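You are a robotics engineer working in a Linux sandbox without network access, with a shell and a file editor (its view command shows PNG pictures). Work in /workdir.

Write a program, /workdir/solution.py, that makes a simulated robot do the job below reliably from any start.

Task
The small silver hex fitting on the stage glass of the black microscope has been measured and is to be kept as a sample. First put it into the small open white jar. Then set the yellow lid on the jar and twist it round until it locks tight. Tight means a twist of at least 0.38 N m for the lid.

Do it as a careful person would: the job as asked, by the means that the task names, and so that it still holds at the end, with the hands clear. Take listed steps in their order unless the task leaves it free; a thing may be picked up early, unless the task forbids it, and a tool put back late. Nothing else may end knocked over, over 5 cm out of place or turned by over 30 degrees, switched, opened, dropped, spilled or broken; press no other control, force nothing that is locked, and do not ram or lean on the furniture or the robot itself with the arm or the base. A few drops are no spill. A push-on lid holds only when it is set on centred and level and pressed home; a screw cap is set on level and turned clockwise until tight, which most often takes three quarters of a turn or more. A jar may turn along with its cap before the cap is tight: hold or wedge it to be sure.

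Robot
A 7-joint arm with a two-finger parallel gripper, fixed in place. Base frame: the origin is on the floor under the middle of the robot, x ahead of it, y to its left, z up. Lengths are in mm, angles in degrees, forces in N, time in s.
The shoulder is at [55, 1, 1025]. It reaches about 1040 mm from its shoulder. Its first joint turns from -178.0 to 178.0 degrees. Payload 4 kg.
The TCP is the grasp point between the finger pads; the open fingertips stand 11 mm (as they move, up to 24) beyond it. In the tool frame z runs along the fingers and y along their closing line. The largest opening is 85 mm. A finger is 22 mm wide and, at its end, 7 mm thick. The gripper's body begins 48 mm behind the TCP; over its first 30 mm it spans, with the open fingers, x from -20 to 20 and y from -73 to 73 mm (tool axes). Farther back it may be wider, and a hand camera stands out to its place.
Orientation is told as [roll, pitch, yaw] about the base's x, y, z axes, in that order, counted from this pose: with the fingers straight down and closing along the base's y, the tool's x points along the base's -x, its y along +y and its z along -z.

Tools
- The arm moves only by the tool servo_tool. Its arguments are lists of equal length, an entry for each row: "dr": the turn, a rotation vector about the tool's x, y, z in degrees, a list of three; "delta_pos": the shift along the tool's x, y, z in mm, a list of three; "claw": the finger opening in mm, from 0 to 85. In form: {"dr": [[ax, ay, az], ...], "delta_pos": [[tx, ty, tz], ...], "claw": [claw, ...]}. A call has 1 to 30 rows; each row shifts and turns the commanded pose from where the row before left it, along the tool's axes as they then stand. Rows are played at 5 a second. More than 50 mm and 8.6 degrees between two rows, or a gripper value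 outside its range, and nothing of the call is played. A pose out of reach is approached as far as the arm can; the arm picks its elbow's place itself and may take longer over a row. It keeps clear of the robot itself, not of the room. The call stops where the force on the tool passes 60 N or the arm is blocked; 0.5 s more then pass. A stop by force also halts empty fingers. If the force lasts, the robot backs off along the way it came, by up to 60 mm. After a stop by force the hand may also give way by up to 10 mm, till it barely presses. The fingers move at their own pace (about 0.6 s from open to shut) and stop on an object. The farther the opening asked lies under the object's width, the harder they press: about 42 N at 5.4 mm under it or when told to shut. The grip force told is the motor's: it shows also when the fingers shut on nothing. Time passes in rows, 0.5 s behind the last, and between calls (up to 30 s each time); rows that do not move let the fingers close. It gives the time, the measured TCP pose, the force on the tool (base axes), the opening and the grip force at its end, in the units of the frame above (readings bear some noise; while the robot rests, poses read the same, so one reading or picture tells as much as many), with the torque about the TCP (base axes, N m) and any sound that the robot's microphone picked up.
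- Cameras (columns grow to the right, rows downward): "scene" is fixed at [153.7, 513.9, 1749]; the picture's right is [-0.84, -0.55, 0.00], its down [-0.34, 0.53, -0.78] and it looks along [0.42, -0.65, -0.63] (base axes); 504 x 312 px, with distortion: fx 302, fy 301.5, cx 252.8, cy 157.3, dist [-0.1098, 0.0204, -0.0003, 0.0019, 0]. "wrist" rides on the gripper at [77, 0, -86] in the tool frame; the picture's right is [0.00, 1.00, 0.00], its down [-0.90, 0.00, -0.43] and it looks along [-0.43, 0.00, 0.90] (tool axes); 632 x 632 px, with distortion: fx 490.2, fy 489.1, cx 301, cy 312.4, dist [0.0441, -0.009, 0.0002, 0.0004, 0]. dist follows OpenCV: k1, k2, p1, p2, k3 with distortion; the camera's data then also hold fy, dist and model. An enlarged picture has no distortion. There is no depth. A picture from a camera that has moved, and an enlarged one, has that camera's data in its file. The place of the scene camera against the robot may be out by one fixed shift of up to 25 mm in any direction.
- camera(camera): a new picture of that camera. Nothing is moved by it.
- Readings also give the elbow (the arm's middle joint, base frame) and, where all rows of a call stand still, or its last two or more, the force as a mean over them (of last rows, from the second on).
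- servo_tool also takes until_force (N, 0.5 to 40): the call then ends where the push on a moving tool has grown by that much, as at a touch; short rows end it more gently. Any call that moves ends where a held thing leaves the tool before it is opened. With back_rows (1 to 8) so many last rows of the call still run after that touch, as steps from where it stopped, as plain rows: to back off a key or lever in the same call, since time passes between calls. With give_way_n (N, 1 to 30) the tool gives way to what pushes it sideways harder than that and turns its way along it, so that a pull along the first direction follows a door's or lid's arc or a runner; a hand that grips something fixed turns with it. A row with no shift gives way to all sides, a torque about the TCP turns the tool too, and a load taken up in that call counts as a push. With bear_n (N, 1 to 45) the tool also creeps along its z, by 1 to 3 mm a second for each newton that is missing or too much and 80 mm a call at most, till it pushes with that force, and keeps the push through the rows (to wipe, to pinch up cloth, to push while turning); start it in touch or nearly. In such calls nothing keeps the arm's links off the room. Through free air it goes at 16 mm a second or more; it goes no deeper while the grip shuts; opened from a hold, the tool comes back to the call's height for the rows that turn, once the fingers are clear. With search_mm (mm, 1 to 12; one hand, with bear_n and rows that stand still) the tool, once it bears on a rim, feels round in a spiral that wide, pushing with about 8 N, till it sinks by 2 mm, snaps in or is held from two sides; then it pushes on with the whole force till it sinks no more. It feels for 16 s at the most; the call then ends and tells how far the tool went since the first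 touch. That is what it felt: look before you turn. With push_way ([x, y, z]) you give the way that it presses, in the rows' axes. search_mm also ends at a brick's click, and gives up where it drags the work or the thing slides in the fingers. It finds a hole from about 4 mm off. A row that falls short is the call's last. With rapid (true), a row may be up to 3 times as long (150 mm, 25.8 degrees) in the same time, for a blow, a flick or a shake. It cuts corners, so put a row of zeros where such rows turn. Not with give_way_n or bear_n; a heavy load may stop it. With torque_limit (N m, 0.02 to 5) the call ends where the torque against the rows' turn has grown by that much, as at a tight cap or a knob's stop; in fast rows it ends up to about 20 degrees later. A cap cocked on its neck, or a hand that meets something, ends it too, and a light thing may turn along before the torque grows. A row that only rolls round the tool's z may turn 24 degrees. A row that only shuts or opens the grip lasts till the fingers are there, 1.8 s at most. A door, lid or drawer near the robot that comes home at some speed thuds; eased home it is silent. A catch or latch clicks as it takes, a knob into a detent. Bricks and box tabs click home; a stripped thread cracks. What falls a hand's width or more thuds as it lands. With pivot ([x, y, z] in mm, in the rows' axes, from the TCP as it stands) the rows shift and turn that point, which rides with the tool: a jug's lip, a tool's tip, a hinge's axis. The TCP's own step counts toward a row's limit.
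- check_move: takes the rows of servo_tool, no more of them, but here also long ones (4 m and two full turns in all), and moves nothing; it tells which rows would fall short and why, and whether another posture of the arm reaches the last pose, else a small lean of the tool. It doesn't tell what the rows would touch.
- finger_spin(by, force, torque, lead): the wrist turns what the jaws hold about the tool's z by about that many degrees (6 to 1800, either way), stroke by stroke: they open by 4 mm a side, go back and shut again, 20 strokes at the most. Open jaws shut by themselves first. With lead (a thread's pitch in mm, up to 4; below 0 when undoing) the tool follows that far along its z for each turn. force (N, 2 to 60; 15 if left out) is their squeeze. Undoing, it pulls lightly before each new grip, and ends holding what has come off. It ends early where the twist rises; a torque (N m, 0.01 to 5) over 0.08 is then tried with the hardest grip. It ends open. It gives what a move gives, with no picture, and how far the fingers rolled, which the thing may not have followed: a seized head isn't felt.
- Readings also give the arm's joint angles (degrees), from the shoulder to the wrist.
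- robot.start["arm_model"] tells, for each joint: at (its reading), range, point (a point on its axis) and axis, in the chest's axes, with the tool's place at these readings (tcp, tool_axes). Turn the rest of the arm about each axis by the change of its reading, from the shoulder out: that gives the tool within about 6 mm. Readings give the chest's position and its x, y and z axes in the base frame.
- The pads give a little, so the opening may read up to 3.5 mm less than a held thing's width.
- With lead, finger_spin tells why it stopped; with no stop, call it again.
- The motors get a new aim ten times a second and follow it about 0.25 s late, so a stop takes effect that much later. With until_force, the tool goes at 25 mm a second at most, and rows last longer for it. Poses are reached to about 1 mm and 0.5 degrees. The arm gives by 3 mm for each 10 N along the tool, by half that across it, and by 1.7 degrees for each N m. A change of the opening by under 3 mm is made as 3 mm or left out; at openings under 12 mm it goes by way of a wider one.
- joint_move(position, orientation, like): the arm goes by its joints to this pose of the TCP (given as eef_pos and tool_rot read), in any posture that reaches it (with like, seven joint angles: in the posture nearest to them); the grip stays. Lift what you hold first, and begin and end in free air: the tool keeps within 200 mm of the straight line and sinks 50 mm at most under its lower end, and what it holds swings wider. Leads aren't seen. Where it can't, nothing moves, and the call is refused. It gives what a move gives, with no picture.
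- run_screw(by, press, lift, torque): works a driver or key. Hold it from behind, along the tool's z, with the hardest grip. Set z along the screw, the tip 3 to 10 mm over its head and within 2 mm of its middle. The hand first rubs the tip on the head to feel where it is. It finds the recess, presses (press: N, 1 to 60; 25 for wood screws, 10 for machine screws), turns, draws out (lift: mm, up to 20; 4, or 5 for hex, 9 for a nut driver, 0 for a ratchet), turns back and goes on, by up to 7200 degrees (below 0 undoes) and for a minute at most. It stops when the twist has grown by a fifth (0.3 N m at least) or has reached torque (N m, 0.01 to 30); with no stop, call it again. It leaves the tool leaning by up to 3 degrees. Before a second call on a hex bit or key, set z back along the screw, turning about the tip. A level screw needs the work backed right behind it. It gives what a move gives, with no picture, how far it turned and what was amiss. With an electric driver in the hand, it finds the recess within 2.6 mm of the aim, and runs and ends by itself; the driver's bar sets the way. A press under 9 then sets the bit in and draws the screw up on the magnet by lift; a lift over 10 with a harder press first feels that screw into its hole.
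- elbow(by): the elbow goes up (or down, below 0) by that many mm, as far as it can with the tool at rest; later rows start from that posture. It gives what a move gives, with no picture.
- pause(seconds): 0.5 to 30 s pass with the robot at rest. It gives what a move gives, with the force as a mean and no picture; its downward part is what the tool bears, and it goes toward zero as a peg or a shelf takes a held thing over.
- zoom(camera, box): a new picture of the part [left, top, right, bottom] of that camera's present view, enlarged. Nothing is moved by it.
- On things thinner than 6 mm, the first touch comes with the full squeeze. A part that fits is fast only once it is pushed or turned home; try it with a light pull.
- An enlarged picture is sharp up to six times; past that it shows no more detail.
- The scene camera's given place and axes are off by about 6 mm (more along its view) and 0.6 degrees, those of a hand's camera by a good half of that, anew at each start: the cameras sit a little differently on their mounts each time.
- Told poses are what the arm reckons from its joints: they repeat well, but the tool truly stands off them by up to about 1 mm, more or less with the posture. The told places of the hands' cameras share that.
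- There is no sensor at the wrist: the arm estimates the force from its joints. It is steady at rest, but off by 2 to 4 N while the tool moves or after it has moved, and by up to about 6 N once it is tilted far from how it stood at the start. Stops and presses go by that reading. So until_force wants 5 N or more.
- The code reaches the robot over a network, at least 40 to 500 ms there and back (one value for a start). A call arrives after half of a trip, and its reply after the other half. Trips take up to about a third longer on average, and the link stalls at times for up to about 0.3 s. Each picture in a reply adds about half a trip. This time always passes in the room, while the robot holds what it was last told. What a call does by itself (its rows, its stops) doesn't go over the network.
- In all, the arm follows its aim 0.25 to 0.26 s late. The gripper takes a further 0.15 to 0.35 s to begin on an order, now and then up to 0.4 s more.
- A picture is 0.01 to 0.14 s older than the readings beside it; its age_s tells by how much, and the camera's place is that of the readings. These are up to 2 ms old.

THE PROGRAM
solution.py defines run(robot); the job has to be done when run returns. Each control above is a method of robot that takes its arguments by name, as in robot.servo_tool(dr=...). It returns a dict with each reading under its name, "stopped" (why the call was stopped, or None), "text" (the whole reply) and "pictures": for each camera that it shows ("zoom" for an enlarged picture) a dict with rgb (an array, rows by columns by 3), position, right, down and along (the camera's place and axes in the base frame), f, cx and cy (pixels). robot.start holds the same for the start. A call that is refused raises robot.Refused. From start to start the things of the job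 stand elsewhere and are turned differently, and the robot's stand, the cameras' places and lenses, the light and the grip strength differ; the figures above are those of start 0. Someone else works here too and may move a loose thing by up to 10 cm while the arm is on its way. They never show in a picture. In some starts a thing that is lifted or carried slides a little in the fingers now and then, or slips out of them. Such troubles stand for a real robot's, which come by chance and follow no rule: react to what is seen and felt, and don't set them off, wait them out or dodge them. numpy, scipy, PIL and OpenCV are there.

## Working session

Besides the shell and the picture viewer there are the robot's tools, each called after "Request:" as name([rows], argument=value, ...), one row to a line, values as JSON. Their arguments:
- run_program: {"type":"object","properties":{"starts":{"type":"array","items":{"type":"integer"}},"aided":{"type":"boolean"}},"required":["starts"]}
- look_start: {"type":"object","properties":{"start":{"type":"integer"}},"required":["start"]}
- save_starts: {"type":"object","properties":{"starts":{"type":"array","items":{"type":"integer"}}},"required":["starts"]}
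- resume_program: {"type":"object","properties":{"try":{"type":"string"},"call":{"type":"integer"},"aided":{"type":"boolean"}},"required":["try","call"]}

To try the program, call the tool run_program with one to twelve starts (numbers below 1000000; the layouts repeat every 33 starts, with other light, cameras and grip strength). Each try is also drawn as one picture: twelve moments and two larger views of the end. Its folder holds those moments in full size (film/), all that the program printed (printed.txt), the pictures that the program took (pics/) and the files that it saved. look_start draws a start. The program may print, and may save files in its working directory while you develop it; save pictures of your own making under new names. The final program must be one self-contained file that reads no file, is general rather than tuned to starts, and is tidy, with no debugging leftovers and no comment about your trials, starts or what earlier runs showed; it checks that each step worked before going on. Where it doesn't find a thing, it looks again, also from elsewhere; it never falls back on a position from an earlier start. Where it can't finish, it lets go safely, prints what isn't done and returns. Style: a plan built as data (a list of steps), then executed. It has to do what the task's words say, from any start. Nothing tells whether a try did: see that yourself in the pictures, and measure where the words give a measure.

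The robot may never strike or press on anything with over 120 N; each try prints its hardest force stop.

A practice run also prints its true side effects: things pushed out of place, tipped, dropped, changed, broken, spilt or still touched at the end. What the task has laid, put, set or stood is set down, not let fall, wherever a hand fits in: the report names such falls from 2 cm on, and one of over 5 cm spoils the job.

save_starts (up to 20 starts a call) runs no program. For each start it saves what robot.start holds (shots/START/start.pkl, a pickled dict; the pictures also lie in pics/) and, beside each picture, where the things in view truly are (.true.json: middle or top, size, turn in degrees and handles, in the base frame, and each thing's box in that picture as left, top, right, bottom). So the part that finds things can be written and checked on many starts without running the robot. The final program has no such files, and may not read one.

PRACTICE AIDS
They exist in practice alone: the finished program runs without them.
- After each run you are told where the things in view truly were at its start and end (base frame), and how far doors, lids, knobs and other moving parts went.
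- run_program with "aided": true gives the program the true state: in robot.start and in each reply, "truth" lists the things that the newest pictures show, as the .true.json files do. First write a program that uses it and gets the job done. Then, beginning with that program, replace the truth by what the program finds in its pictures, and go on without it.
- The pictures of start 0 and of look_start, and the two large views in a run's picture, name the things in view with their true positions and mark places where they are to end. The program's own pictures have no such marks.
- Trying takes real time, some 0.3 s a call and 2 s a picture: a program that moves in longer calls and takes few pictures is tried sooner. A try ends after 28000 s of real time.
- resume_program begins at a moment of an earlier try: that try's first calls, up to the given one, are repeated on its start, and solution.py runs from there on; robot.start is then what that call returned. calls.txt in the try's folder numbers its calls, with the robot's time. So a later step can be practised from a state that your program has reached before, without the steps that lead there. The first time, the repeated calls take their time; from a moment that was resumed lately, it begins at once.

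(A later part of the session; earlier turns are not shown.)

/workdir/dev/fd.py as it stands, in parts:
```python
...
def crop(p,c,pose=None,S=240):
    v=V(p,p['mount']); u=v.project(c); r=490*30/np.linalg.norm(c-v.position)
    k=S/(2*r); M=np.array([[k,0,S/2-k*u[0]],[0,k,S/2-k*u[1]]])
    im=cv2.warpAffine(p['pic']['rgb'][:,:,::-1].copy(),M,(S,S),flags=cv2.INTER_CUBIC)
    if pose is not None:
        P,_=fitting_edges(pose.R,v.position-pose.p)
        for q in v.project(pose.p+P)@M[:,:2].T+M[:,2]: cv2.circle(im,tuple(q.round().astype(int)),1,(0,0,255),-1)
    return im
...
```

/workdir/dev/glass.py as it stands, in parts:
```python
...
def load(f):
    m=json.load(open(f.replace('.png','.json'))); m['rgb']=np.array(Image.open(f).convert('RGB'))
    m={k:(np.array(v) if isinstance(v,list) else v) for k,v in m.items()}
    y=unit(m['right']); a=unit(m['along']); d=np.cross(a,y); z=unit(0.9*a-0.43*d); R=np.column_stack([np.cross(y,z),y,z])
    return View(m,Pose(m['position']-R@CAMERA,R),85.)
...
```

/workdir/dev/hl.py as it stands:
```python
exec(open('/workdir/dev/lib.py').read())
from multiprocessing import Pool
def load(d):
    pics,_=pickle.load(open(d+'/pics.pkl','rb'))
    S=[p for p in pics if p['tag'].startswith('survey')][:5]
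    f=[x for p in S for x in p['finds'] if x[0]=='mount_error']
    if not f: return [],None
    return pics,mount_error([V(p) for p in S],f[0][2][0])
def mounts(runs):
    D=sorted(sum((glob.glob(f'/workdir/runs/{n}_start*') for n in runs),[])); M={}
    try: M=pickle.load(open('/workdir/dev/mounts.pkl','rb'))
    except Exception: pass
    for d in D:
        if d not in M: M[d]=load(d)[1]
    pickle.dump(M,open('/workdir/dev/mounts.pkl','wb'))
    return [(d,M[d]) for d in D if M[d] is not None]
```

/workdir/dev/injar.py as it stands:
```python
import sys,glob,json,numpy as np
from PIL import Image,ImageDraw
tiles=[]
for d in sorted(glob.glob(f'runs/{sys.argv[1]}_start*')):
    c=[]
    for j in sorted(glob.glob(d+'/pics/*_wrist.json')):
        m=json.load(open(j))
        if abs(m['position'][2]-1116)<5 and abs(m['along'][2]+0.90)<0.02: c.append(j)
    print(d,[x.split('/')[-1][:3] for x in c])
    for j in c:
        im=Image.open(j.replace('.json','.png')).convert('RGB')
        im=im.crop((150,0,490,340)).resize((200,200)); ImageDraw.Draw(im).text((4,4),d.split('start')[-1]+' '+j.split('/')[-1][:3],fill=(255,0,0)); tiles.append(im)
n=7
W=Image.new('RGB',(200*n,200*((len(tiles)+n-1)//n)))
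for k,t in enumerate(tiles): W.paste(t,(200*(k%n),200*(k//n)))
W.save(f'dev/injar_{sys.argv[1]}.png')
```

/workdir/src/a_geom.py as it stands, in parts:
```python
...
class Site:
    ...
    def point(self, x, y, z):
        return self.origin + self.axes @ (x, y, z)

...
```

Request:
run_program(starts=[264,265,267,271,272,273,276,277,283,285,286,295])

```text
start 264: the program ran to its end; ended at 424 s after 234 calls; force stops 0; side effects: none; picture: runs/100_start264/film.png
truly, at the start (base frame, mm): hex fitting middle [668.0, -235.0, 1155.0], turned 179.0 degrees; yellow-lidded specimen jar middle [479.0, 144.0, 943.0], turned 160.0 degrees; measuring microscope lamp dial middle [541.0, -90.0, 978.0], turned to 180.0 degrees (shut 0.0, open 180.0); lid middle [550.0, 220.0, 921.0], turned -90.0 degrees; measuring microscope front feed screw middle [524.0, -263.0, 1062.0], turned to 0.0 degrees (shut -3600.0, open 3600.0); measuring microscope stage middle [690.0, -201.0, 1114.0], slid to 0.0 (shut -20.0, open 20.0); measuring microscope cross slide middle [689.0, -200.0, 1062.0], slid to 0.0 (shut -20.0, open 20.0)
truly, at the end (base frame, mm): yellow-lidded specimen jar middle [482.0, 145.0, 943.0], turned -38.0 degrees; lid middle [482.0, 145.0, 968.0], turned 173.0 degrees; measuring microscope lamp dial middle [541.0, -90.0, 978.0], turned to 180.0 degrees (shut 0.0, open 180.0); third counter unit shallow drawer middle [630.0, 155.0, 766.0], slid to 0.0 (shut 0.0, open 394.0); measuring microscope front feed screw middle [524.0, -263.0, 1062.0], turned to 0.0 degrees (shut -3600.0, open 3600.0); micrometer case middle [650.0, 420.0, 926.0], turned -90.0 degrees; outside micrometer middle [650.0, 415.0, 935.0], turned -90.0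 degrees; measuring microscope cross slide middle [689.0, -200.0, 1062.0], slid to 0.0 (shut -20.0, open 20.0); measuring microscope stage middle [690.0, -201.0, 1114.0], slid to 0.0 (shut -20.0, open 20.0)
truly, parts that move: measuring microscope lamp dial turns from 0 (shut) to 180 (open) degrees: 180 at the start, 180 to 180 on the way, 180 at the end; measuring microscope front feed screw turns from -3600 (shut) to 3600 (open) degrees: 0 at the start, 0 to 0 on the way, 0 at the end; measuring microscope stage slides from -20 (shut) to 20 (open) mm: 0 at the start, 0 to 0 on the way, 0 at the end; measuring microscope cross slide slides from -20 (shut) to 20 (open) mm: 0 at the start, 0 to 0 on the way, 0 at the end; measuring microscope head slides from 0 (shut) to 40 (open) mm: 10 at the start, 10 to 10 on the way, 10 at the end; third counter unit shallow drawer slides from 0 (shut) to 394 (open) mm: 0 at the start, 0 to 0 on the way, 0 at the end; measuring microscope focus screw turns from 0 (shut) to 1440 (open) degrees: 360 at the start, 360 to 360 on the way, 360 at the end; measuring microscope side feed screw turns from -3600 (shut) to 3600 (open) degrees: 0 at the start, 0 to 0 on the way, 0 at the end
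put the fitting into the jar: the fitting does not go through the jar's mouth
The lid bore a twist of 0.49 N m.
The lid bore a twist of 0.59 N m.
The lid bore a twist of 0.52 N m.
The fitting is in the jar and the lid is tight.

start 265: the program ran to its end; ended at 489 s after 275 calls; force stops 0; side effects: none; picture: runs/100_start265/film.png
truly, at the start (base frame, mm): hex fitting middle [609.0, 312.0, 1155.0], turned 68.0 degrees; yellow-lidded specimen jar middle [350.0, 303.0, 943.0], turned -173.0 degrees; measuring microscope front feed screw middle [556.0, 114.0, 1062.0], turned to 0.0 degrees (shut -3600.0, open 3600.0); measuring microscope power button middle [795.0, -39.0, 955.0], slid to -0.0 (shut 0.0, open 3.0); measuring microscope side feed screw middle [819.0, 89.0, 1124.0], turned to 0.0 degrees (shut -3600.0, open 3600.0); measuring microscope lamp dial middle [446.0, 248.0, 978.0], turned to 180.0 degrees (shut 0.0, open 180.0); measuring microscope stage middle [630.0, 275.0, 1114.0], slid to 0.0 (shut -20.0, open 20.0); measuring microscope cross slide middle [629.0, 275.0, 1062.0], slid to 0.0 (shut -20.0, open 20.0)
truly, at the end (base frame, mm): yellow-lidded specimen jar middle [348.0, 305.0, 943.0], turned -53.0 degrees; lid middle [348.0, 305.0, 968.0], turned -174.0 degrees; measuring microscope lamp dial middle [446.0, 248.0, 978.0], turned to 180.0 degrees (shut 0.0, open 180.0); measuring microscope front feed screw middle [556.0, 114.0, 1062.0], turned to 0.0 degrees (shut -3600.0, open 3600.0); measuring microscope cross slide middle [629.0, 275.0, 1062.0], slid to 0.0 (shut -20.0, open 20.0); measuring microscope stage middle [630.0, 275.0, 1114.0], slid to 0.0 (shut -20.0, open 20.0); instrument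 case middle [476.0, 603.0, 944.0], turned -45.0 degrees
truly, parts that move: measuring microscope front feed screw turns from -3600 (shut) to 3600 (open) degrees: 0 at the start, 0 to 0 on the way, 0 at the end; measuring microscope power button slides from 0 (shut) to 3 (open) mm: -0 at the start, -0 to -0 on the way, -0 at the end; measuring microscope side feed screw turns from -3600 (shut) to 3600 (open) degrees: 0 at the start, 0 to 0 on the way, 0 at the end; measuring microscope lamp dial turns from 0 (shut) to 180 (open) degrees: 180 at the start, 180 to 180 on the way, 180 at the end; measuring microscope stage slides from -20 (shut) to 20 (open) mm: 0 at the start, 0 to 0 on the way, 0 at the end; measuring microscope cross slide slides from -20 (shut) to 20 (open) mm: 0 at the start, 0 to 0 on the way, 0 at the end; measuring microscope head slides from 0 (shut) to 40 (open) mm: 10 at the start, 10 to 10 on the way, 10 at the end
make room round the jar: the jar is not where it was
make room round the jar: the jar has slipped from the fingers
put the fitting into the jar: the jar is not under the fitting
put the fitting into the jar: the jar is not under the fitting
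put the fitting into the jar: the jar is not under the fitting
put the fitting into the jar: the jar is not under the fitting
put the fitting into the jar: the jar is not under the fitting
put the fitting into the jar: the jar is not where it was
The lid bore a twist of 0.51 N m.
The lid bore a twist of 0.51 N m.
The lid bore a twist of 0.59 N m.
The fitting is in the jar and the lid is tight.

start 267: the program ran to its end; ended at 402 s after 200 calls; force stops 0; side effects: none; picture: runs/100_start267/film.png
truly, at the start (base frame, mm): hex fitting middle [629.0, -194.0, 1155.0], turned 86.0 degrees; yellow-lidded specimen jar middle [475.0, 177.0, 943.0], turned 128.0 degrees; lid middle [367.0, 270.0, 921.0], turned -90.0 degrees; outside micrometer middle [467.0, 465.0, 935.0], turned -90.0 degrees; micrometer case middle [467.0, 470.0, 926.0], turned -90.0 degrees; instrument case middle [667.0, 390.0, 927.0], turned -93.0 degrees; measuring microscope lamp dial middle [441.0, -40.0, 978.0], turned to 180.0 degrees (shut 0.0, open 180.0); instrument case middle [717.0, 190.0, 944.0], turned -90.0 degrees; third counter unit shallow drawer middle [530.0, 205.0, 766.0], slid to 0.0 (shut 0.0, open 394.0)
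truly, at the end (base frame, mm): yellow-lidded specimen jar middle [475.0, 178.0, 943.0], turned -84.0 degrees; lid middle [475.0, 178.0, 968.0], turned 163.0 degrees; measuring microscope lamp dial middle [441.0, -40.0, 978.0], turned to 180.0 degrees (shut 0.0, open 180.0); instrument case middle [717.0, 190.0, 944.0], turned -90.0 degrees; micrometer case middle [467.0, 470.0, 926.0], turned -90.0 degrees; outside micrometer middle [467.0, 465.0, 935.0], turned -90.0 degrees; instrument case middle [667.0, 390.0, 927.0], turned -93.0 degrees; measuring microscope stage middle [590.0, -151.0, 1114.0], slid to 0.0 (shut -20.0, open 20.0); measuring microscope front feed screw middle [424.0, -213.0, 1062.0], turned to 0.0 degrees (shut -3600.0, open 3600.0)
truly, parts that move: measuring microscope lamp dial turns from 0 (shut) to 180 (open) degrees: 180 at the start, 180 to 180 on the way, 180 at the end; third counter unit shallow drawer slides from 0 (shut) to 394 (open) mm: 0 at the start, 0 to 0 on the way, 0 at the end; measuring microscope head slides from 0 (shut) to 40 (open) mm: 10 at the start, 10 to 10 on the way, 10 at the end; measuring microscope stage slides from -20 (shut) to 20 (open) mm: 0 at the start, 0 to 0 on the way, 0 at the end; measuring microscope front feed screw turns from -3600 (shut) to 3600 (open) degrees: 0 at the start, 0 to 0 on the way, 0 at the end; measuring microscope cross slide slides from -20 (shut) to 20 (open) mm: 0 at the start, 0 to 0 on the way, 0 at the end; measuring microscope side feed screw turns from -3600 (shut) to 3600 (open) degrees: 0 at the start, 0 to 0 on the way, 0 at the end
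put the fitting into the jar: the jar is not where it was
The lid bore a twist of 0.42 N m.
The lid bore a twist of 0.51 N m.
The lid bore a twist of 0.64 N m.
The fitting is in the jar and the lid is tight.

start 271: the program ran to its end; ended at 354 s after 212 calls; force stops 0; side effects: none; picture: runs/100_start271/film.png
truly, at the start (base frame, mm): hex fitting middle [639.0, 37.0, 1155.0], turned -128.0 degrees; yellow-lidded specimen jar middle [409.0, 467.0, 943.0], turned 63.0 degrees; measuring microscope lamp dial middle [441.0, 160.0, 978.0], turned to 180.0 degrees (shut 0.0, open 180.0); measuring microscope stage middle [590.0, 49.0, 1114.0], slid to 0.0 (shut -20.0, open 20.0); measuring microscope cross slide middle [589.0, 50.0, 1062.0], slid to 0.0 (shut -20.0, open 20.0); lid middle [495.0, 470.0, 921.0], turned -90.0 degrees; third counter unit shallow drawer middle [530.0, 405.0, 766.0], slid to 0.0 (shut 0.0, open 394.0); measuring microscope head middle [635.0, 50.0, 1423.0], slid to 10.0 (shut 0.0, open 40.0)
truly, at the end (base frame, mm): yellow-lidded specimen jar middle [411.0, 467.0, 943.0], turned -134.0 degrees; lid middle [411.0, 467.0, 968.0], turned -146.0 degrees; measuring microscope lamp dial middle [441.0, 160.0, 978.0], turned to 180.0 degrees (shut 0.0, open 180.0); micrometer case middle [595.0, 670.0, 926.0], turned -90.0 degrees; outside micrometer middle [595.0, 665.0, 935.0], turned -90.0 degrees
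truly, parts that move: measuring microscope lamp dial turns from 0 (shut) to 180 (open) degrees: 180 at the start, 180 to 180 on the way, 180 at the end; measuring microscope stage slides from -20 (shut) to 20 (open) mm: 0 at the start, 0 to 0 on the way, 0 at the end; measuring microscope cross slide slides from -20 (shut) to 20 (open) mm: 0 at the start, 0 to 0 on the way, 0 at the end; third counter unit shallow drawer slides from 0 (shut) to 394 (open) mm: 0 at the start, 0 to 0 on the way, 0 at the end; measuring microscope head slides from 0 (shut) to 40 (open) mm: 10 at the start, 10 to 10 on the way, 10 at the end; measuring microscope side feed screw turns from -3600 (shut) to 3600 (open) degrees: 0 at the start, 0 to 0 on the way, 0 at the end; measuring microscope front feed screw turns from -3600 (shut) to 3600 (open) degrees: 0 at the start, 0 to 0 on the way, 0 at the end; measuring microscope focus screw turns from 0 (shut) to 1440 (open) degrees: 360 at the start, 360 to 360 on the way, 360 at the end
The lid bore a twist of 0.48 N m.
The lid bore a twist of 0.55 N m.
The lid bore a twist of 0.54 N m.
The fitting is in the jar and the lid is tight.

start 272: the program ran to its end; ended at 361 s after 207 calls; force stops 1, the hardest at 60 N; side effects: none; picture: runs/100_start272/film.png
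truly, at the start (base frame, mm): hex fitting middle [710.0, -298.0, 1155.0], turned 161.0 degrees; yellow-lidded specimen jar middle [691.0, 162.0, 943.0], turned 26.0 degrees; lid middle [500.0, 163.0, 921.0], turned -90.0 degrees; measuring microscope lamp dial middle [541.0, -190.0, 978.0], turned to 180.0 degrees (shut 0.0, open 180.0); measuring microscope front feed screw middle [524.0, -363.0, 1062.0], turned to 0.0 degrees (shut -3600.0, open 3600.0); third counter unit shallow drawer middle [630.0, 55.0, 766.0], slid to 0.0 (shut 0.0, open 394.0)
truly, at the end (base frame, mm): yellow-lidded specimen jar middle [695.0, 163.0, 943.0], turned 139.0 degrees; lid middle [695.0, 163.0, 968.0], turned 125.0 degrees; instrument case middle [850.0, 83.0, 944.0], turned -90.0 degrees; instrument case middle [800.0, 283.0, 927.0], turned -93.0 degrees; micrometer case middle [600.0, 363.0, 926.0], turned -90.0 degrees; outside micrometer middle [600.0, 358.0, 935.0], turned -90.0 degrees; measuring microscope stage middle [690.0, -301.0, 1114.0], slid to 0.0 (shut -20.0, open 20.0); measuring microscope cross slide middle [689.0, -300.0, 1062.0], slid to 0.0 (shut -20.0, open 20.0)
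truly, parts that move: measuring microscope lamp dial turns from 0 (shut) to 180 (open) degrees: 180 at the start, 180 to 180 on the way, 180 at the end; measuring microscope front feed screw turns from -3600 (shut) to 3600 (open) degrees: 0 at the start, 0 to 0 on the way, 0 at the end; third counter unit shallow drawer slides from 0 (shut) to 394 (open) mm: 0 at the start, 0 to 0 on the way, 0 at the end; measuring microscope head slides from 0 (shut) to 40 (open) mm: 10 at the start, 10 to 10 on the way, 10 at the end; measuring microscope stage slides from -20 (shut) to 20 (open) mm: 0 at the start, 0 to 0 on the way, 0 at the end; measuring microscope cross slide slides from -20 (shut) to 20 (open) mm: 0 at the start, 0 to 0 on the way, 0 at the end; measuring microscope side feed screw turns from -3600 (shut) to 3600 (open) degrees: 0 at the start, 0 to 0 on the way, 0 at the end; fourth counter unit shallow drawer slides from 0 (shut) to 394 (open) mm: 0 at the start, 0 to 0 on the way, 0 at the end
The lid bore a twist of 0.49 N m.
twist the lid tight: the push on the lid's edge grew too hard
The lid bore a twist of 0.46 N m.
The lid bore a twist of 0.45 N m.
The fitting is in the jar and the lid is tight.

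start 273: the program ran to its end; ended at 440 s after 242 calls; force stops 0; side effects: none; picture: runs/100_start273/film.png
truly, at the start (base frame, mm): hex fitting middle [633.0, -252.0, 1155.0], turned -97.0 degrees; yellow-lidded specimen jar middle [521.0, 139.0, 943.0], turned -55.0 degrees; measuring microscope lamp dial middle [541.0, -90.0, 978.0], turned to 180.0 degrees (shut 0.0, open 180.0); lid middle [500.0, 322.0, 921.0], turned -90.0 degrees; measuring microscope stage middle [690.0, -201.0, 1114.0], slid to 0.0 (shut -20.0, open 20.0); measuring microscope cross slide middle [689.0, -200.0, 1062.0], slid to 0.0 (shut -20.0, open 20.0); third counter unit shallow drawer middle [630.0, 155.0, 766.0], slid to 0.0 (shut 0.0, open 394.0); instrument case middle [850.0, 242.0, 944.0], turned -90.0 degrees
truly, at the end (base frame, mm): yellow-lidded specimen jar middle [521.0, 139.0, 943.0], turned 73.0 degrees; lid middle [521.0, 139.0, 968.0], turned 159.0 degrees; third counter unit shallow drawer middle [630.0, 155.0, 766.0], slid to 0.0 (shut 0.0, open 394.0); measuring microscope cross slide middle [689.0, -200.0, 1062.0], slid to 0.0 (shut -20.0, open 20.0); measuring microscope stage middle [690.0, -201.0, 1114.0], slid to 0.0 (shut -20.0, open 20.0); measuring microscope front feed screw middle [524.0, -263.0, 1062.0], turned to 0.0 degrees (shut -3600.0, open 3600.0); instrument case middle [850.0, 242.0, 944.0], turned -90.0 degrees
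truly, parts that move: measuring microscope lamp dial turns from 0 (shut) to 180 (open) degrees: 180 at the start, 180 to 180 on the way, 180 at the end; measuring microscope stage slides from -20 (shut) to 20 (open) mm: 0 at the start, 0 to 0 on the way, 0 at the end; measuring microscope cross slide slides from -20 (shut) to 20 (open) mm: 0 at the start, 0 to 0 on the way, 0 at the end; third counter unit shallow drawer slides from 0 (shut) to 394 (open) mm: 0 at the start, 0 to 0 on the way, 0 at the end; measuring microscope head slides from 0 (shut) to 40 (open) mm: 10 at the start, 10 to 10 on the way, 10 at the end; measuring microscope front feed screw turns from -3600 (shut) to 3600 (open) degrees: 0 at the start, 0 to 0 on the way, 0 at the end; digital indicator data button slides from 0 (shut) to 3 (open) mm: -0 at the start, -0 to -0 on the way, -0 at the end; measuring microscope side feed screw turns from -3600 (shut) to 3600 (open) degrees: 0 at the start, 0 to 0 on the way, 0 at the end
make room round the jar: the jar is not where it was
make room round the jar: the arm did not get there (stopped in row 6: the held thing left the tool; the commanded pose is now the measured one)
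put the fitting into the jar: the fitting does not go through the jar's mouth
The lid bore a twist of 0.58 N m.
The lid bore a twist of 0.53 N m.
The lid bore a twist of 0.62 N m.
The fitting is in the jar and the lid is tight.

start 276: the program ran to its end; ended at 507 s after 311 calls; force stops 1, the hardest at 60 N; side effects: none; picture: runs/100_start276/film.png
truly, at the start (base frame, mm): hex fitting middle [705.0, 17.0, 1155.0], turned 160.0 degrees; yellow-lidded specimen jar middle [504.0, 276.0, 943.0], turned -21.0 degrees; measuring microscope front feed screw middle [524.0, -13.0, 1062.0], turned to 0.0 degrees (shut -3600.0, open 3600.0); measuring microscope lamp dial middle [541.0, 160.0, 978.0], turned to 180.0 degrees (shut 0.0, open 180.0); measuring microscope stage middle [690.0, 49.0, 1114.0], slid to 0.0 (shut -20.0, open 20.0); fourth counter unit shallow drawer middle [630.0, -60.0, 765.0], slid to 0.0 (shut 0.0, open 394.0)
truly, at the end (base frame, mm): yellow-lidded specimen jar middle [505.0, 275.0, 943.0], turned 74.0 degrees; lid middle [505.0, 275.0, 968.0], turned 96.0 degrees; measuring microscope lamp dial middle [541.0, 160.0, 978.0], turned to 180.0 degrees (shut 0.0, open 180.0); measuring microscope front feed screw middle [524.0, -13.0, 1062.0], turned to 0.0 degrees (shut -3600.0, open 3600.0); measuring microscope cross slide middle [689.0, 50.0, 1062.0], slid to 0.0 (shut -20.0, open 20.0); measuring microscope stage middle [690.0, 49.0, 1114.0], slid to 0.0 (shut -20.0, open 20.0); instrument case middle [850.0, 435.0, 944.0], turned -90.0 degrees
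truly, parts that move: measuring microscope front feed screw turns from -3600 (shut) to 3600 (open) degrees: 0 at the start, 0 to 0 on the way, 0 at the end; measuring microscope lamp dial turns from 0 (shut) to 180 (open) degrees: 180 at the start, 180 to 180 on the way, 180 at the end; measuring microscope stage slides from -20 (shut) to 20 (open) mm: 0 at the start, 0 to 0 on the way, 0 at the end; fourth counter unit shallow drawer slides from 0 (shut) to 394 (open) mm: 0 at the start, 0 to 0 on the way, 0 at the end; measuring microscope head slides from 0 (shut) to 40 (open) mm: 10 at the start, 10 to 10 on the way, 10 at the end; measuring microscope side feed screw turns from -3600 (shut) to 3600 (open) degrees: 0 at the start, 0 to 0 on the way, 0 at the end; measuring microscope cross slide slides from -20 (shut) to 20 (open) mm: 0 at the start, 0 to 0 on the way, 0 at the end; measuring microscope power button slides from 0 (shut) to 3 (open) mm: -0 at the start, -0 to -0 on the way, -0 at the end
put the fitting into the jar: the jar is not where it was
The lid bore a twist of 0.45 N m.
The lid bore a twist of 0.50 N m.
The lid bore a twist of 0.40 N m.
twist the lid tight: the push on the lid's edge grew too hard
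The lid bore a twist of 0.39 N m.
The lid bore a twist of 0.55 N m.
The fitting is in the jar and the lid is tight.

start 277: the program ran to its end; ended at 590 s after 289 calls; force stops 0; side effects: none; picture: runs/100_start277/film.png
truly, at the start (base frame, mm): hex fitting middle [693.0, -195.0, 1155.0], turned -36.0 degrees; yellow-lidded specimen jar middle [531.0, 225.0, 943.0], turned -70.0 degrees; lid middle [627.0, 170.0, 921.0], turned -90.0 degrees; measuring microscope lamp dial middle [591.0, -140.0, 978.0], turned to 180.0 degrees (shut 0.0, open 180.0); third counter unit shallow drawer middle [680.0, 105.0, 766.0], slid to 0.0 (shut 0.0, open 394.0); measuring microscope front feed screw middle [574.0, -313.0, 1062.0], turned to 0.0 degrees (shut -3600.0, open 3600.0); micrometer case middle [727.0, 370.0, 926.0], turned -90.0 degrees; outside micrometer middle [727.0, 365.0, 935.0], turned -90.0 degrees; measuring microscope stage middle [740.0, -251.0, 1114.0], slid to 0.0 (shut -20.0, open 20.0); measuring microscope cross slide middle [739.0, -250.0, 1062.0], slid to 0.0 (shut -20.0, open 20.0)
truly, at the end (base frame, mm): yellow-lidded specimen jar middle [527.0, 221.0, 943.0], turned 126.0 degrees; lid middle [527.0, 221.0, 968.0], turned -64.0 degrees; outside micrometer middle [727.0, 365.0, 935.0], turned -90.0 degrees; micrometer case middle [727.0, 370.0, 926.0], turned -90.0 degrees; third counter unit shallow drawer middle [680.0, 105.0, 766.0], slid to 0.0 (shut 0.0, open 394.0)
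truly, parts that move: measuring microscope lamp dial turns from 0 (shut) to 180 (open) degrees: 180 at the start, 180 to 180 on the way, 180 at the end; third counter unit shallow drawer slides from 0 (shut) to 394 (open) mm: 0 at the start, 0 to 0 on the way, 0 at the end; measuring microscope front feed screw turns from -3600 (shut) to 3600 (open) degrees: 0 at the start, 0 to 0 on the way, 0 at the end; measuring microscope stage slides from -20 (shut) to 20 (open) mm: 0 at the start, 0 to 0 on the way, 0 at the end; measuring microscope cross slide slides from -20 (shut) to 20 (open) mm: 0 at the start, 0 to 0 on the way, 0 at the end; measuring microscope head slides from 0 (shut) to 40 (open) mm: 10 at the start, 10 to 10 on the way, 10 at the end; digital indicator data button slides from 0 (shut) to 3 (open) mm: -0 at the start, -0 to -0 on the way, -0 at the end; measuring microscope side feed screw turns from -3600 (shut) to 3600 (open) degrees: 0 at the start, 0 to 0 on the way, 0 at the end
put the fitting into the jar: the arm did not get there (stopped in row 6: the held thing left the tool; the commanded pose is now the measured one)
take the fitting: the arm did not get there (stopped in row 3: the held thing left the tool; the commanded pose is now the measured one)
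put the fitting into the jar: the jar is not where it was
The lid bore a twist of 0.46 N m.
The lid bore a twist of 0.49 N m.
The lid bore a twist of 0.60 N m.
The fitting is in the jar and the lid is tight.

start 283: the program ran to its end; ended at 363 s after 216 calls; force stops 0; side effects: none; picture: runs/100_start283/film.png
truly, at the start (base frame, mm): hex fitting middle [473.0, -764.0, 1155.0], turned 77.0 degrees; yellow-lidded specimen jar middle [535.0, -526.0, 943.0], turned 138.0 degrees; lid middle [580.0, -269.0, 921.0], turned -135.0 degrees; outside micrometer middle [788.0, -201.0, 935.0], turned -135.0 degrees; micrometer case middle [792.0, -198.0, 926.0], turned -135.0 degrees
truly, at the end (base frame, mm): yellow-lidded specimen jar middle [545.0, -517.0, 943.0], turned -117.0 degrees; lid middle [545.0, -517.0, 968.0], turned 153.0 degrees; measuring microscope lamp dial middle [425.0, -552.0, 978.0], turned to 180.0 degrees (shut 0.0, open 180.0); instrument case middle [771.0, -573.0, 944.0], turned -135.0 degrees; measuring microscope cross slide middle [452.0, -735.0, 1062.0], slid to 0.0 (shut -20.0, open 20.0); measuring microscope stage middle [452.0, -736.0, 1114.0], slid to 0.0 (shut -20.0, open 20.0); instrument case middle [877.0, -396.0, 927.0], turned -138.0 degrees; measuring microscope front feed screw middle [291.0, -662.0, 1062.0], turned to 0.0 degrees (shut -3600.0, open 3600.0); micrometer case middle [792.0, -198.0, 926.0], turned -135.0 degrees; outside micrometer middle [788.0, -201.0, 935.0], turned -135.0 degrees
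truly, parts that move: measuring microscope lamp dial turns from 0 (shut) to 180 (open) degrees: 180 at the start, 180 to 180 on the way, 180 at the end; third counter unit shallow drawer slides from 0 (shut) to 394 (open) mm: 0 at the start, 0 to 0 on the way, 0 at the end; measuring microscope cross slide slides from -20 (shut) to 20 (open) mm: 0 at the start, 0 to 0 on the way, 0 at the end; measuring microscope stage slides from -20 (shut) to 20 (open) mm: 0 at the start, 0 to 0 on the way, 0 at the end; measuring microscope front feed screw turns from -3600 (shut) to 3600 (open) degrees: 0 at the start, 0 to 0 on the way, 0 at the end; measuring microscope head slides from 0 (shut) to 40 (open) mm: 10 at the start, 10 to 10 on the way, 10 at the end; measuring microscope side feed screw turns from -3600 (shut) to 3600 (open) degrees: 0 at the start, 0 to 0 on the way, 0 at the end; fourth counter unit shallow drawer slides from 0 (shut) to 394 (open) mm: 0 at the start, 0 to 0 on the way, 0 at the end
The lid bore a twist of 0.48 N m.
The lid bore a twist of 0.52 N m.
The lid bore a twist of 0.52 N m.
The fitting is in the jar and the lid is tight.

start 285: the program ran to its end; ended at 403 s after 198 calls; force stops 0; side effects: none; picture: runs/100_start285/film.png
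truly, at the start (base frame, mm): hex fitting middle [705.0, 197.0, 1155.0], turned -68.0 degrees; yellow-lidded specimen jar middle [400.0, 348.0, 943.0], turned -2.0 degrees; measuring microscope lamp dial middle [481.0, 142.0, 978.0], turned to 180.0 degrees (shut 0.0, open 180.0); measuring microscope front feed screw middle [591.0, 8.0, 1062.0], turned to 0.0 degrees (shut -3600.0, open 3600.0); measuring microscope stage middle [665.0, 169.0, 1114.0], slid to 0.0 (shut -20.0, open 20.0); measuring microscope cross slide middle [664.0, 169.0, 1062.0], slid to 0.0 (shut -20.0, open 20.0); lid middle [265.0, 364.0, 921.0], turned -45.0 degrees
truly, at the end (base frame, mm): yellow-lidded specimen jar middle [398.0, 346.0, 943.0], turned 114.0 degrees; lid middle [398.0, 346.0, 968.0], turned 171.0 degrees; measuring microscope stage middle [665.0, 169.0, 1114.0], slid to 0.0 (shut -20.0, open 20.0); measuring microscope cross slide middle [664.0, 169.0, 1062.0], slid to 0.0 (shut -20.0, open 20.0); instrument case middle [569.0, 555.0, 944.0], turned -45.0 degrees; micrometer case middle [194.0, 576.0, 926.0], turned -45.0 degrees; measuring microscope front feed screw middle [591.0, 8.0, 1062.0], turned to 0.0 degrees (shut -3600.0, open 3600.0); instrument case middle [392.0, 661.0, 927.0], turned -48.0 degrees
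truly, parts that move: measuring microscope lamp dial turns from 0 (shut) to 180 (open) degrees: 180 at the start, 180 to 180 on the way, 180 at the end; measuring microscope front feed screw turns from -3600 (shut) to 3600 (open) degrees: 0 at the start, 0 to 0 on the way, 0 at the end; measuring microscope stage slides from -20 (shut) to 20 (open) mm: 0 at the start, 0 to 0 on the way, 0 at the end; measuring microscope cross slide slides from -20 (shut) to 20 (open) mm: 0 at the start, 0 to 0 on the way, 0 at the end; measuring microscope head slides from 0 (shut) to 40 (open) mm: 10 at the start, 10 to 10 on the way, 10 at the end; measuring microscope side feed screw turns from -3600 (shut) to 3600 (open) degrees: 0 at the start, 0 to 0 on the way, 0 at the end; fourth counter unit shallow drawer slides from 0 (shut) to 394 (open) mm: 0 at the start, 0 to 0 on the way, 0 at the end
make room round the jar: the jar is not where it was
put the fitting into the jar: the jar is not where it was
The lid bore a twist of 0.48 N m.
The lid bore a twist of 0.48 N m.
The lid bore a twist of 0.55 N m.
The fitting is in the jar and the lid is tight.

start 286: the program ran to its end; ended at 489 s after 243 calls; force stops 0; side effects: none; picture: runs/100_start286/film.png
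truly, at the start (base frame, mm): hex fitting middle [507.0, 450.0, 1155.0], turned -92.0 degrees; yellow-lidded specimen jar middle [214.0, 570.0, 943.0], turned -121.0 degrees; measuring microscope front feed screw middle [513.0, 324.0, 1062.0], turned to 0.0 degrees (shut -3600.0, open 3600.0); measuring microscope lamp dial middle [340.0, 341.0, 978.0], turned to 180.0 degrees (shut 0.0, open 180.0)
truly, at the end (base frame, mm): yellow-lidded specimen jar middle [193.0, 570.0, 943.0], turned -46.0 degrees; lid middle [193.0, 570.0, 968.0], turned 125.0 degrees; instrument case middle [104.0, 614.0, 944.0], turned -1.0 degrees; measuring microscope cross slide middle [450.0, 489.0, 1062.0], slid to 0.0 (shut -20.0, open 20.0); measuring microscope stage middle [451.0, 490.0, 1114.0], slid to 0.0 (shut -20.0, open 20.0); instrument case middle [-90.0, 563.0, 927.0], turned -3.0 degrees; measuring microscope front feed screw middle [513.0, 324.0, 1062.0], turned to 0.0 degrees (shut -3600.0, open 3600.0); micrometer case middle [-170.0, 363.0, 926.0], turned 0.0 degrees; measuring microscope head middle [450.0, 535.0, 1423.0], slid to 10.0 (shut 0.0, open 40.0)
truly, parts that move: measuring microscope front feed screw turns from -3600 (shut) to 3600 (open) degrees: 0 at the start, 0 to 0 on the way, 0 at the end; measuring microscope lamp dial turns from 0 (shut) to 180 (open) degrees: 180 at the start, 180 to 180 on the way, 180 at the end; measuring microscope head slides from 0 (shut) to 40 (open) mm: 10 at the start, 10 to 10 on the way, 10 at the end; measuring microscope stage slides from -20 (shut) to 20 (open) mm: 0 at the start, 0 to 0 on the way, 0 at the end; measuring microscope cross slide slides from -20 (shut) to 20 (open) mm: 0 at the start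, 0 to 0 on the way, 0 at the end; third counter unit shallow drawer slides from 0 (shut) to 394 (open) mm: 0 at the start, 0 to 0 on the way, 0 at the end; measuring microscope side feed screw turns from -3600 (shut) to 3600 (open) degrees: 0 at the start, 0 to 0 on the way, 0 at the end; fourth counter unit shallow drawer slides from 0 (shut) to 394 (open) mm: 0 at the start, 0 to 0 on the way, 0 at the end
make room round the jar: the jar is not where it was
The lid bore a twist of 0.48 N m.
The lid bore a twist of 0.52 N m.
The lid bore a twist of 0.53 N m.
The fitting is in the jar and the lid is tight.

start 295: the program ran to its end; ended at 324 s after 189 calls; force stops 0; side effects: none; picture: runs/100_start295/film.png
truly, at the start (base frame, mm): hex fitting middle [620.0, -166.0, 1155.0], turned -71.0 degrees; yellow-lidded specimen jar middle [469.0, 227.0, 943.0], turned 124.0 degrees; measuring microscope lamp dial middle [491.0, -90.0, 978.0], turned to 180.0 degrees (shut 0.0, open 180.0); measuring microscope stage middle [640.0, -201.0, 1114.0], slid to 0.0 (shut -20.0, open 20.0); measuring microscope front feed screw middle [474.0, -263.0, 1062.0], turned to 0.0 degrees (shut -3600.0, open 3600.0); measuring microscope cross slide middle [639.0, -200.0, 1062.0], slid to 0.0 (shut -20.0, open 20.0); measuring microscope head middle [685.0, -200.0, 1423.0], slid to 10.0 (shut 0.0, open 40.0); fourth counter unit shallow drawer middle [580.0, -310.0, 765.0], slid to 0.0 (shut 0.0, open 394.0); third counter unit shallow drawer middle [580.0, 155.0, 766.0], slid to 0.0 (shut 0.0, open 394.0)
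truly, at the end (base frame, mm): yellow-lidded specimen jar middle [471.0, 228.0, 943.0], turned -51.0 degrees; lid middle [471.0, 228.0, 968.0], turned -168.0 degrees; third counter unit shallow drawer middle [580.0, 155.0, 766.0], slid to 0.0 (shut 0.0, open 394.0); micrometer case middle [550.0, 525.0, 926.0], turned -90.0 degrees; instrument case middle [800.0, 245.0, 944.0], turned -90.0 degrees; outside micrometer middle [550.0, 520.0, 935.0], turned -90.0 degrees; instrument case middle [749.0, 445.0, 927.0], turned -92.0 degrees; measuring microscope cross slide middle [639.0, -200.0, 1062.0], slid to 0.0 (shut -20.0, open 20.0); measuring microscope stage middle [640.0, -201.0, 1114.0], slid to 0.0 (shut -20.0, open 20.0)
truly, parts that move: measuring microscope lamp dial turns from 0 (shut) to 180 (open) degrees: 180 at the start, 180 to 180 on the way, 180 at the end; measuring microscope stage slides from -20 (shut) to 20 (open) mm: 0 at the start, 0 to 0 on the way, 0 at the end; measuring microscope front feed screw turns from -3600 (shut) to 3600 (open) degrees: 0 at the start, 0 to 0 on the way, 0 at the end; measuring microscope cross slide slides from -20 (shut) to 20 (open) mm: 0 at the start, 0 to 0 on the way, 0 at the end; measuring microscope head slides from 0 (shut) to 40 (open) mm: 10 at the start, 10 to 10 on the way, 10 at the end; fourth counter unit shallow drawer slides from 0 (shut) to 394 (open) mm: 0 at the start, 0 to 0 on the way, 0 at the end; third counter unit shallow drawer slides from 0 (shut) to 394 (open) mm: 0 at the start, 0 to 0 on the way, 0 at the end; measuring microscope side feed screw turns from -3600 (shut) to 3600 (open) degrees: 0 at the start, 0 to 0 on the way, 0 at the end
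make room round the jar: the fingers did not shut on the jar
The lid bore a twist of 0.50 N m.
The lid bore a twist of 0.53 N m.
The lid bore a twist of 0.54 N m.
The fitting is in the jar and the lid is tight.
```

```bash
cd /workdir && python dev/injar.py 100 >/dev/null; python - <<'EOF'
import glob,json,numpy as np
from PIL import Image,ImageDraw
d='runs/100_start265'
J=sorted(glob.glob(d+'/pics/*_wrist.json'))
for j in J[14:40]:
    m=json.load(open(j)); print(j.split('/')[-1][:3],np.round(m['position']),np.round(m['along'],2),end=' | ')
tiles=[]
for j in J[16:34]:
    im=Image.open(j.replace('.json','.png')).convert('RGB').resize((260,260)); ImageDraw.Draw(im).text((4,4),j.split('/')[-1][:3],fill=(255,0,0)); tiles.append(im)
W=Image.new('RGB',(260*6,260*3))
for k,t in enumerate(tiles): W.paste(t,(260*(k%6),260*(k//6)))
W.save('dev/m265.png')
EOF
```

```text
061 [ 312.  374. 1148.] [ 0.07  0.04 -1.  ] | 075 [ 374.  429. 1179.] [-0.17  0.06 -0.98] | 081 [ 456.  272. 1347.] [ 0.64  0.01 -0.77] | 086 [ 513.  345. 1309.] [ 0.56 -0.21 -0.8 ] | 097 [ 331.  276. 1140.] [-0.09  0.59 -0.8 ] | 100 [ 316.  366. 1131.] [-0.1   0.59 -0.8 ] | 105 [ 316.  370. 1131.] [-0.1   0.59 -0.8 ] | 109 [ 332.  276. 1139.] [-0.1  0.6 -0.8] | 113 [ 315.  368. 1131.] [-0.1   0.59 -0.8 ] | 117 [ 315.  371. 1130.] [-0.1   0.59 -0.8 ] | 122 [ 330.  278. 1140.] [-0.1   0.59 -0.8 ] | 125 [ 314.  372. 1131.] [-0.09  0.59 -0.8 ] | 129 [ 313.  375. 1131.] [-0.1   0.59 -0.8 ] | 134 [ 328.  282. 1140.] [-0.1   0.59 -0.8 ] | 137 [ 312.  374. 1131.] [-0.09  0.59 -0.8 ] | 142 [ 312.  378. 1132.] [-0.1   0.58 -0.81] | 146 [ 326.  285. 1139.] [-0.1  0.6 -0.8] | 149 [ 313.  379. 1131.] [-0.1   0.59 -0.8 ] | 154 [ 310.  382. 1132.] [-0.09  0.59 -0.8 ] | 158 [ 327.  290. 1140.] [-0.1   0.59 -0.8 ] | 162 [ 312.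  385. 1131.] [-0.1   0.59 -0.8 ] | 172 [ 318.  465. 1116.] [-0.21 -0.37 -0.9 ] | 177 [ 298.  486. 1179.] [ 0.01 -0.18 -0.98] | 182 [ 307.  490. 1117.] [-0.2  -0.38 -0.9 ] | 185 [ 186.  460. 1097.] [-0.11 -0.41 -0.9 ] | 193 [ 301.  492. 1117.] [-0.11 -0.41 -0.9 ] | 
```

View /workdir/dev/m265.png

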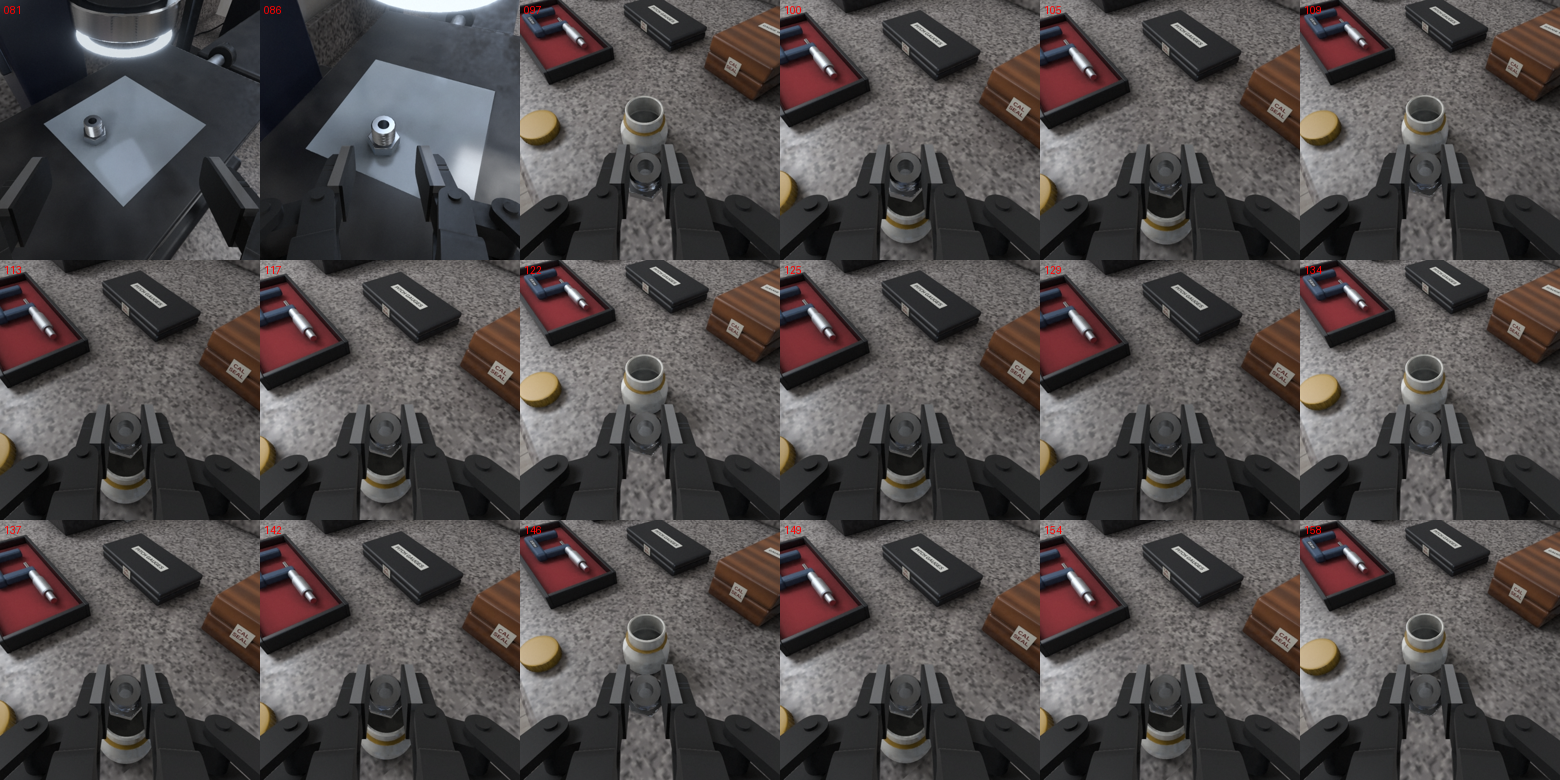

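```bash
cd /workdir && grep -c "" /dev/null; grep -l "not under the fitting\|does not go through" runs/0[89]*/printed.txt runs/1*/printed.txt | while read f; do echo $f $(grep -c "not under" $f) $(grep -c "does not go through" $f); done; ls -d runs/0[89]* runs/1* | wc -l; head -c 2500 dev/hf.py; cat runs/100_start265/pics/105_wrist.json | head -c 900
```

```text
0
runs/100_start264/printed.txt 0 1
runs/100_start265/printed.txt 5 0
runs/100_start273/printed.txt 0 1
103
exec(open('/workdir/dev/hl.py').read())
def one(a):
    d,m=a; pics,_=pickle.load(open(d+'/pics.pkl','rb')); out=[]
    for i,p in enumerate(pics):
        T={t['name']:t for t in p['truth'] or []}
        if FIT not in T or not 17<p['gap']<23: continue
        c=np.array(T[FIT]['centre']); v=V(p,m); h=v.hand; ah=toward(heading_of(h.R))
        if T[FIT]['tilt']>20 or np.linalg.norm(c-h.p)>50: continue
        s,q=match_fitting(v,c-UP*15+(1.5,-1,0),4)
        out.append(f"{d[-10:]} {i} {p['tag'][:12]} rel {(c-h.p)@ah:.1f},{c[2]-h.p[2]:.1f} t{T[FIT]['tilt']} err {(q.p-c)@ah:.1f},{(q.p-c)@np.cross(UP,ah):.1f} t{angle(q.R[2,2]):.0f} {s:.2f}")
    return out
with Pool(2) as P: print('\n'.join(sum(P.map(one,mounts(['066','067','068'])),[])))
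{"position": [316.0, 369.8, 1131.1], "right": [0.9862, 0.1654, -0.003], "down": [0.1312, -0.7929, -0.5951], "along": [-0.1007, 0.5865, -0.8037], "f": 490.2, "cx": 301.0, "cy": 312.4, "fy": 489.1, "dist": [0.0441, -0.009, 0.0002, 0.0004, 0], "model": "radial", "age_s": 0.034}
```

```bash
cd /workdir && python - <<'EOF'
import glob,json,numpy as np
from PIL import Image,ImageDraw
tiles=[]
for d in ['runs/100_start264','runs/100_start273','runs/100_start265','runs/100_start271']:
    row=[]
    for j in sorted(glob.glob(d+'/pics/*_wrist.json')):
        m=json.load(open(j))
        if 1118<m['position'][2]<1146 and -0.88<m['along'][2]<-0.6: row.append(j)
    for j in row[:7]+[None]*(7-len(row[:7])):
        if j is None: tiles.append(Image.new('RGB',(220,400))); continue
        im=Image.open(j.replace('.json','.png')).convert('RGB').crop((195,210,415,610)); im=im.point(lambda v:int(255*(v/255)**.7)); ImageDraw.Draw(im).text((4,4),d[-3:]+' '+j.split('/')[-1][:3],fill=(255,0,0)); tiles.append(im)
W=Image.new('RGB',(220*7,400*4))
for k,t in enumerate(tiles): W.paste(t,(220*(k%7),400*(k//7)))
W.save('dev/m264.png')
EOF
```

```text
(no output)
```

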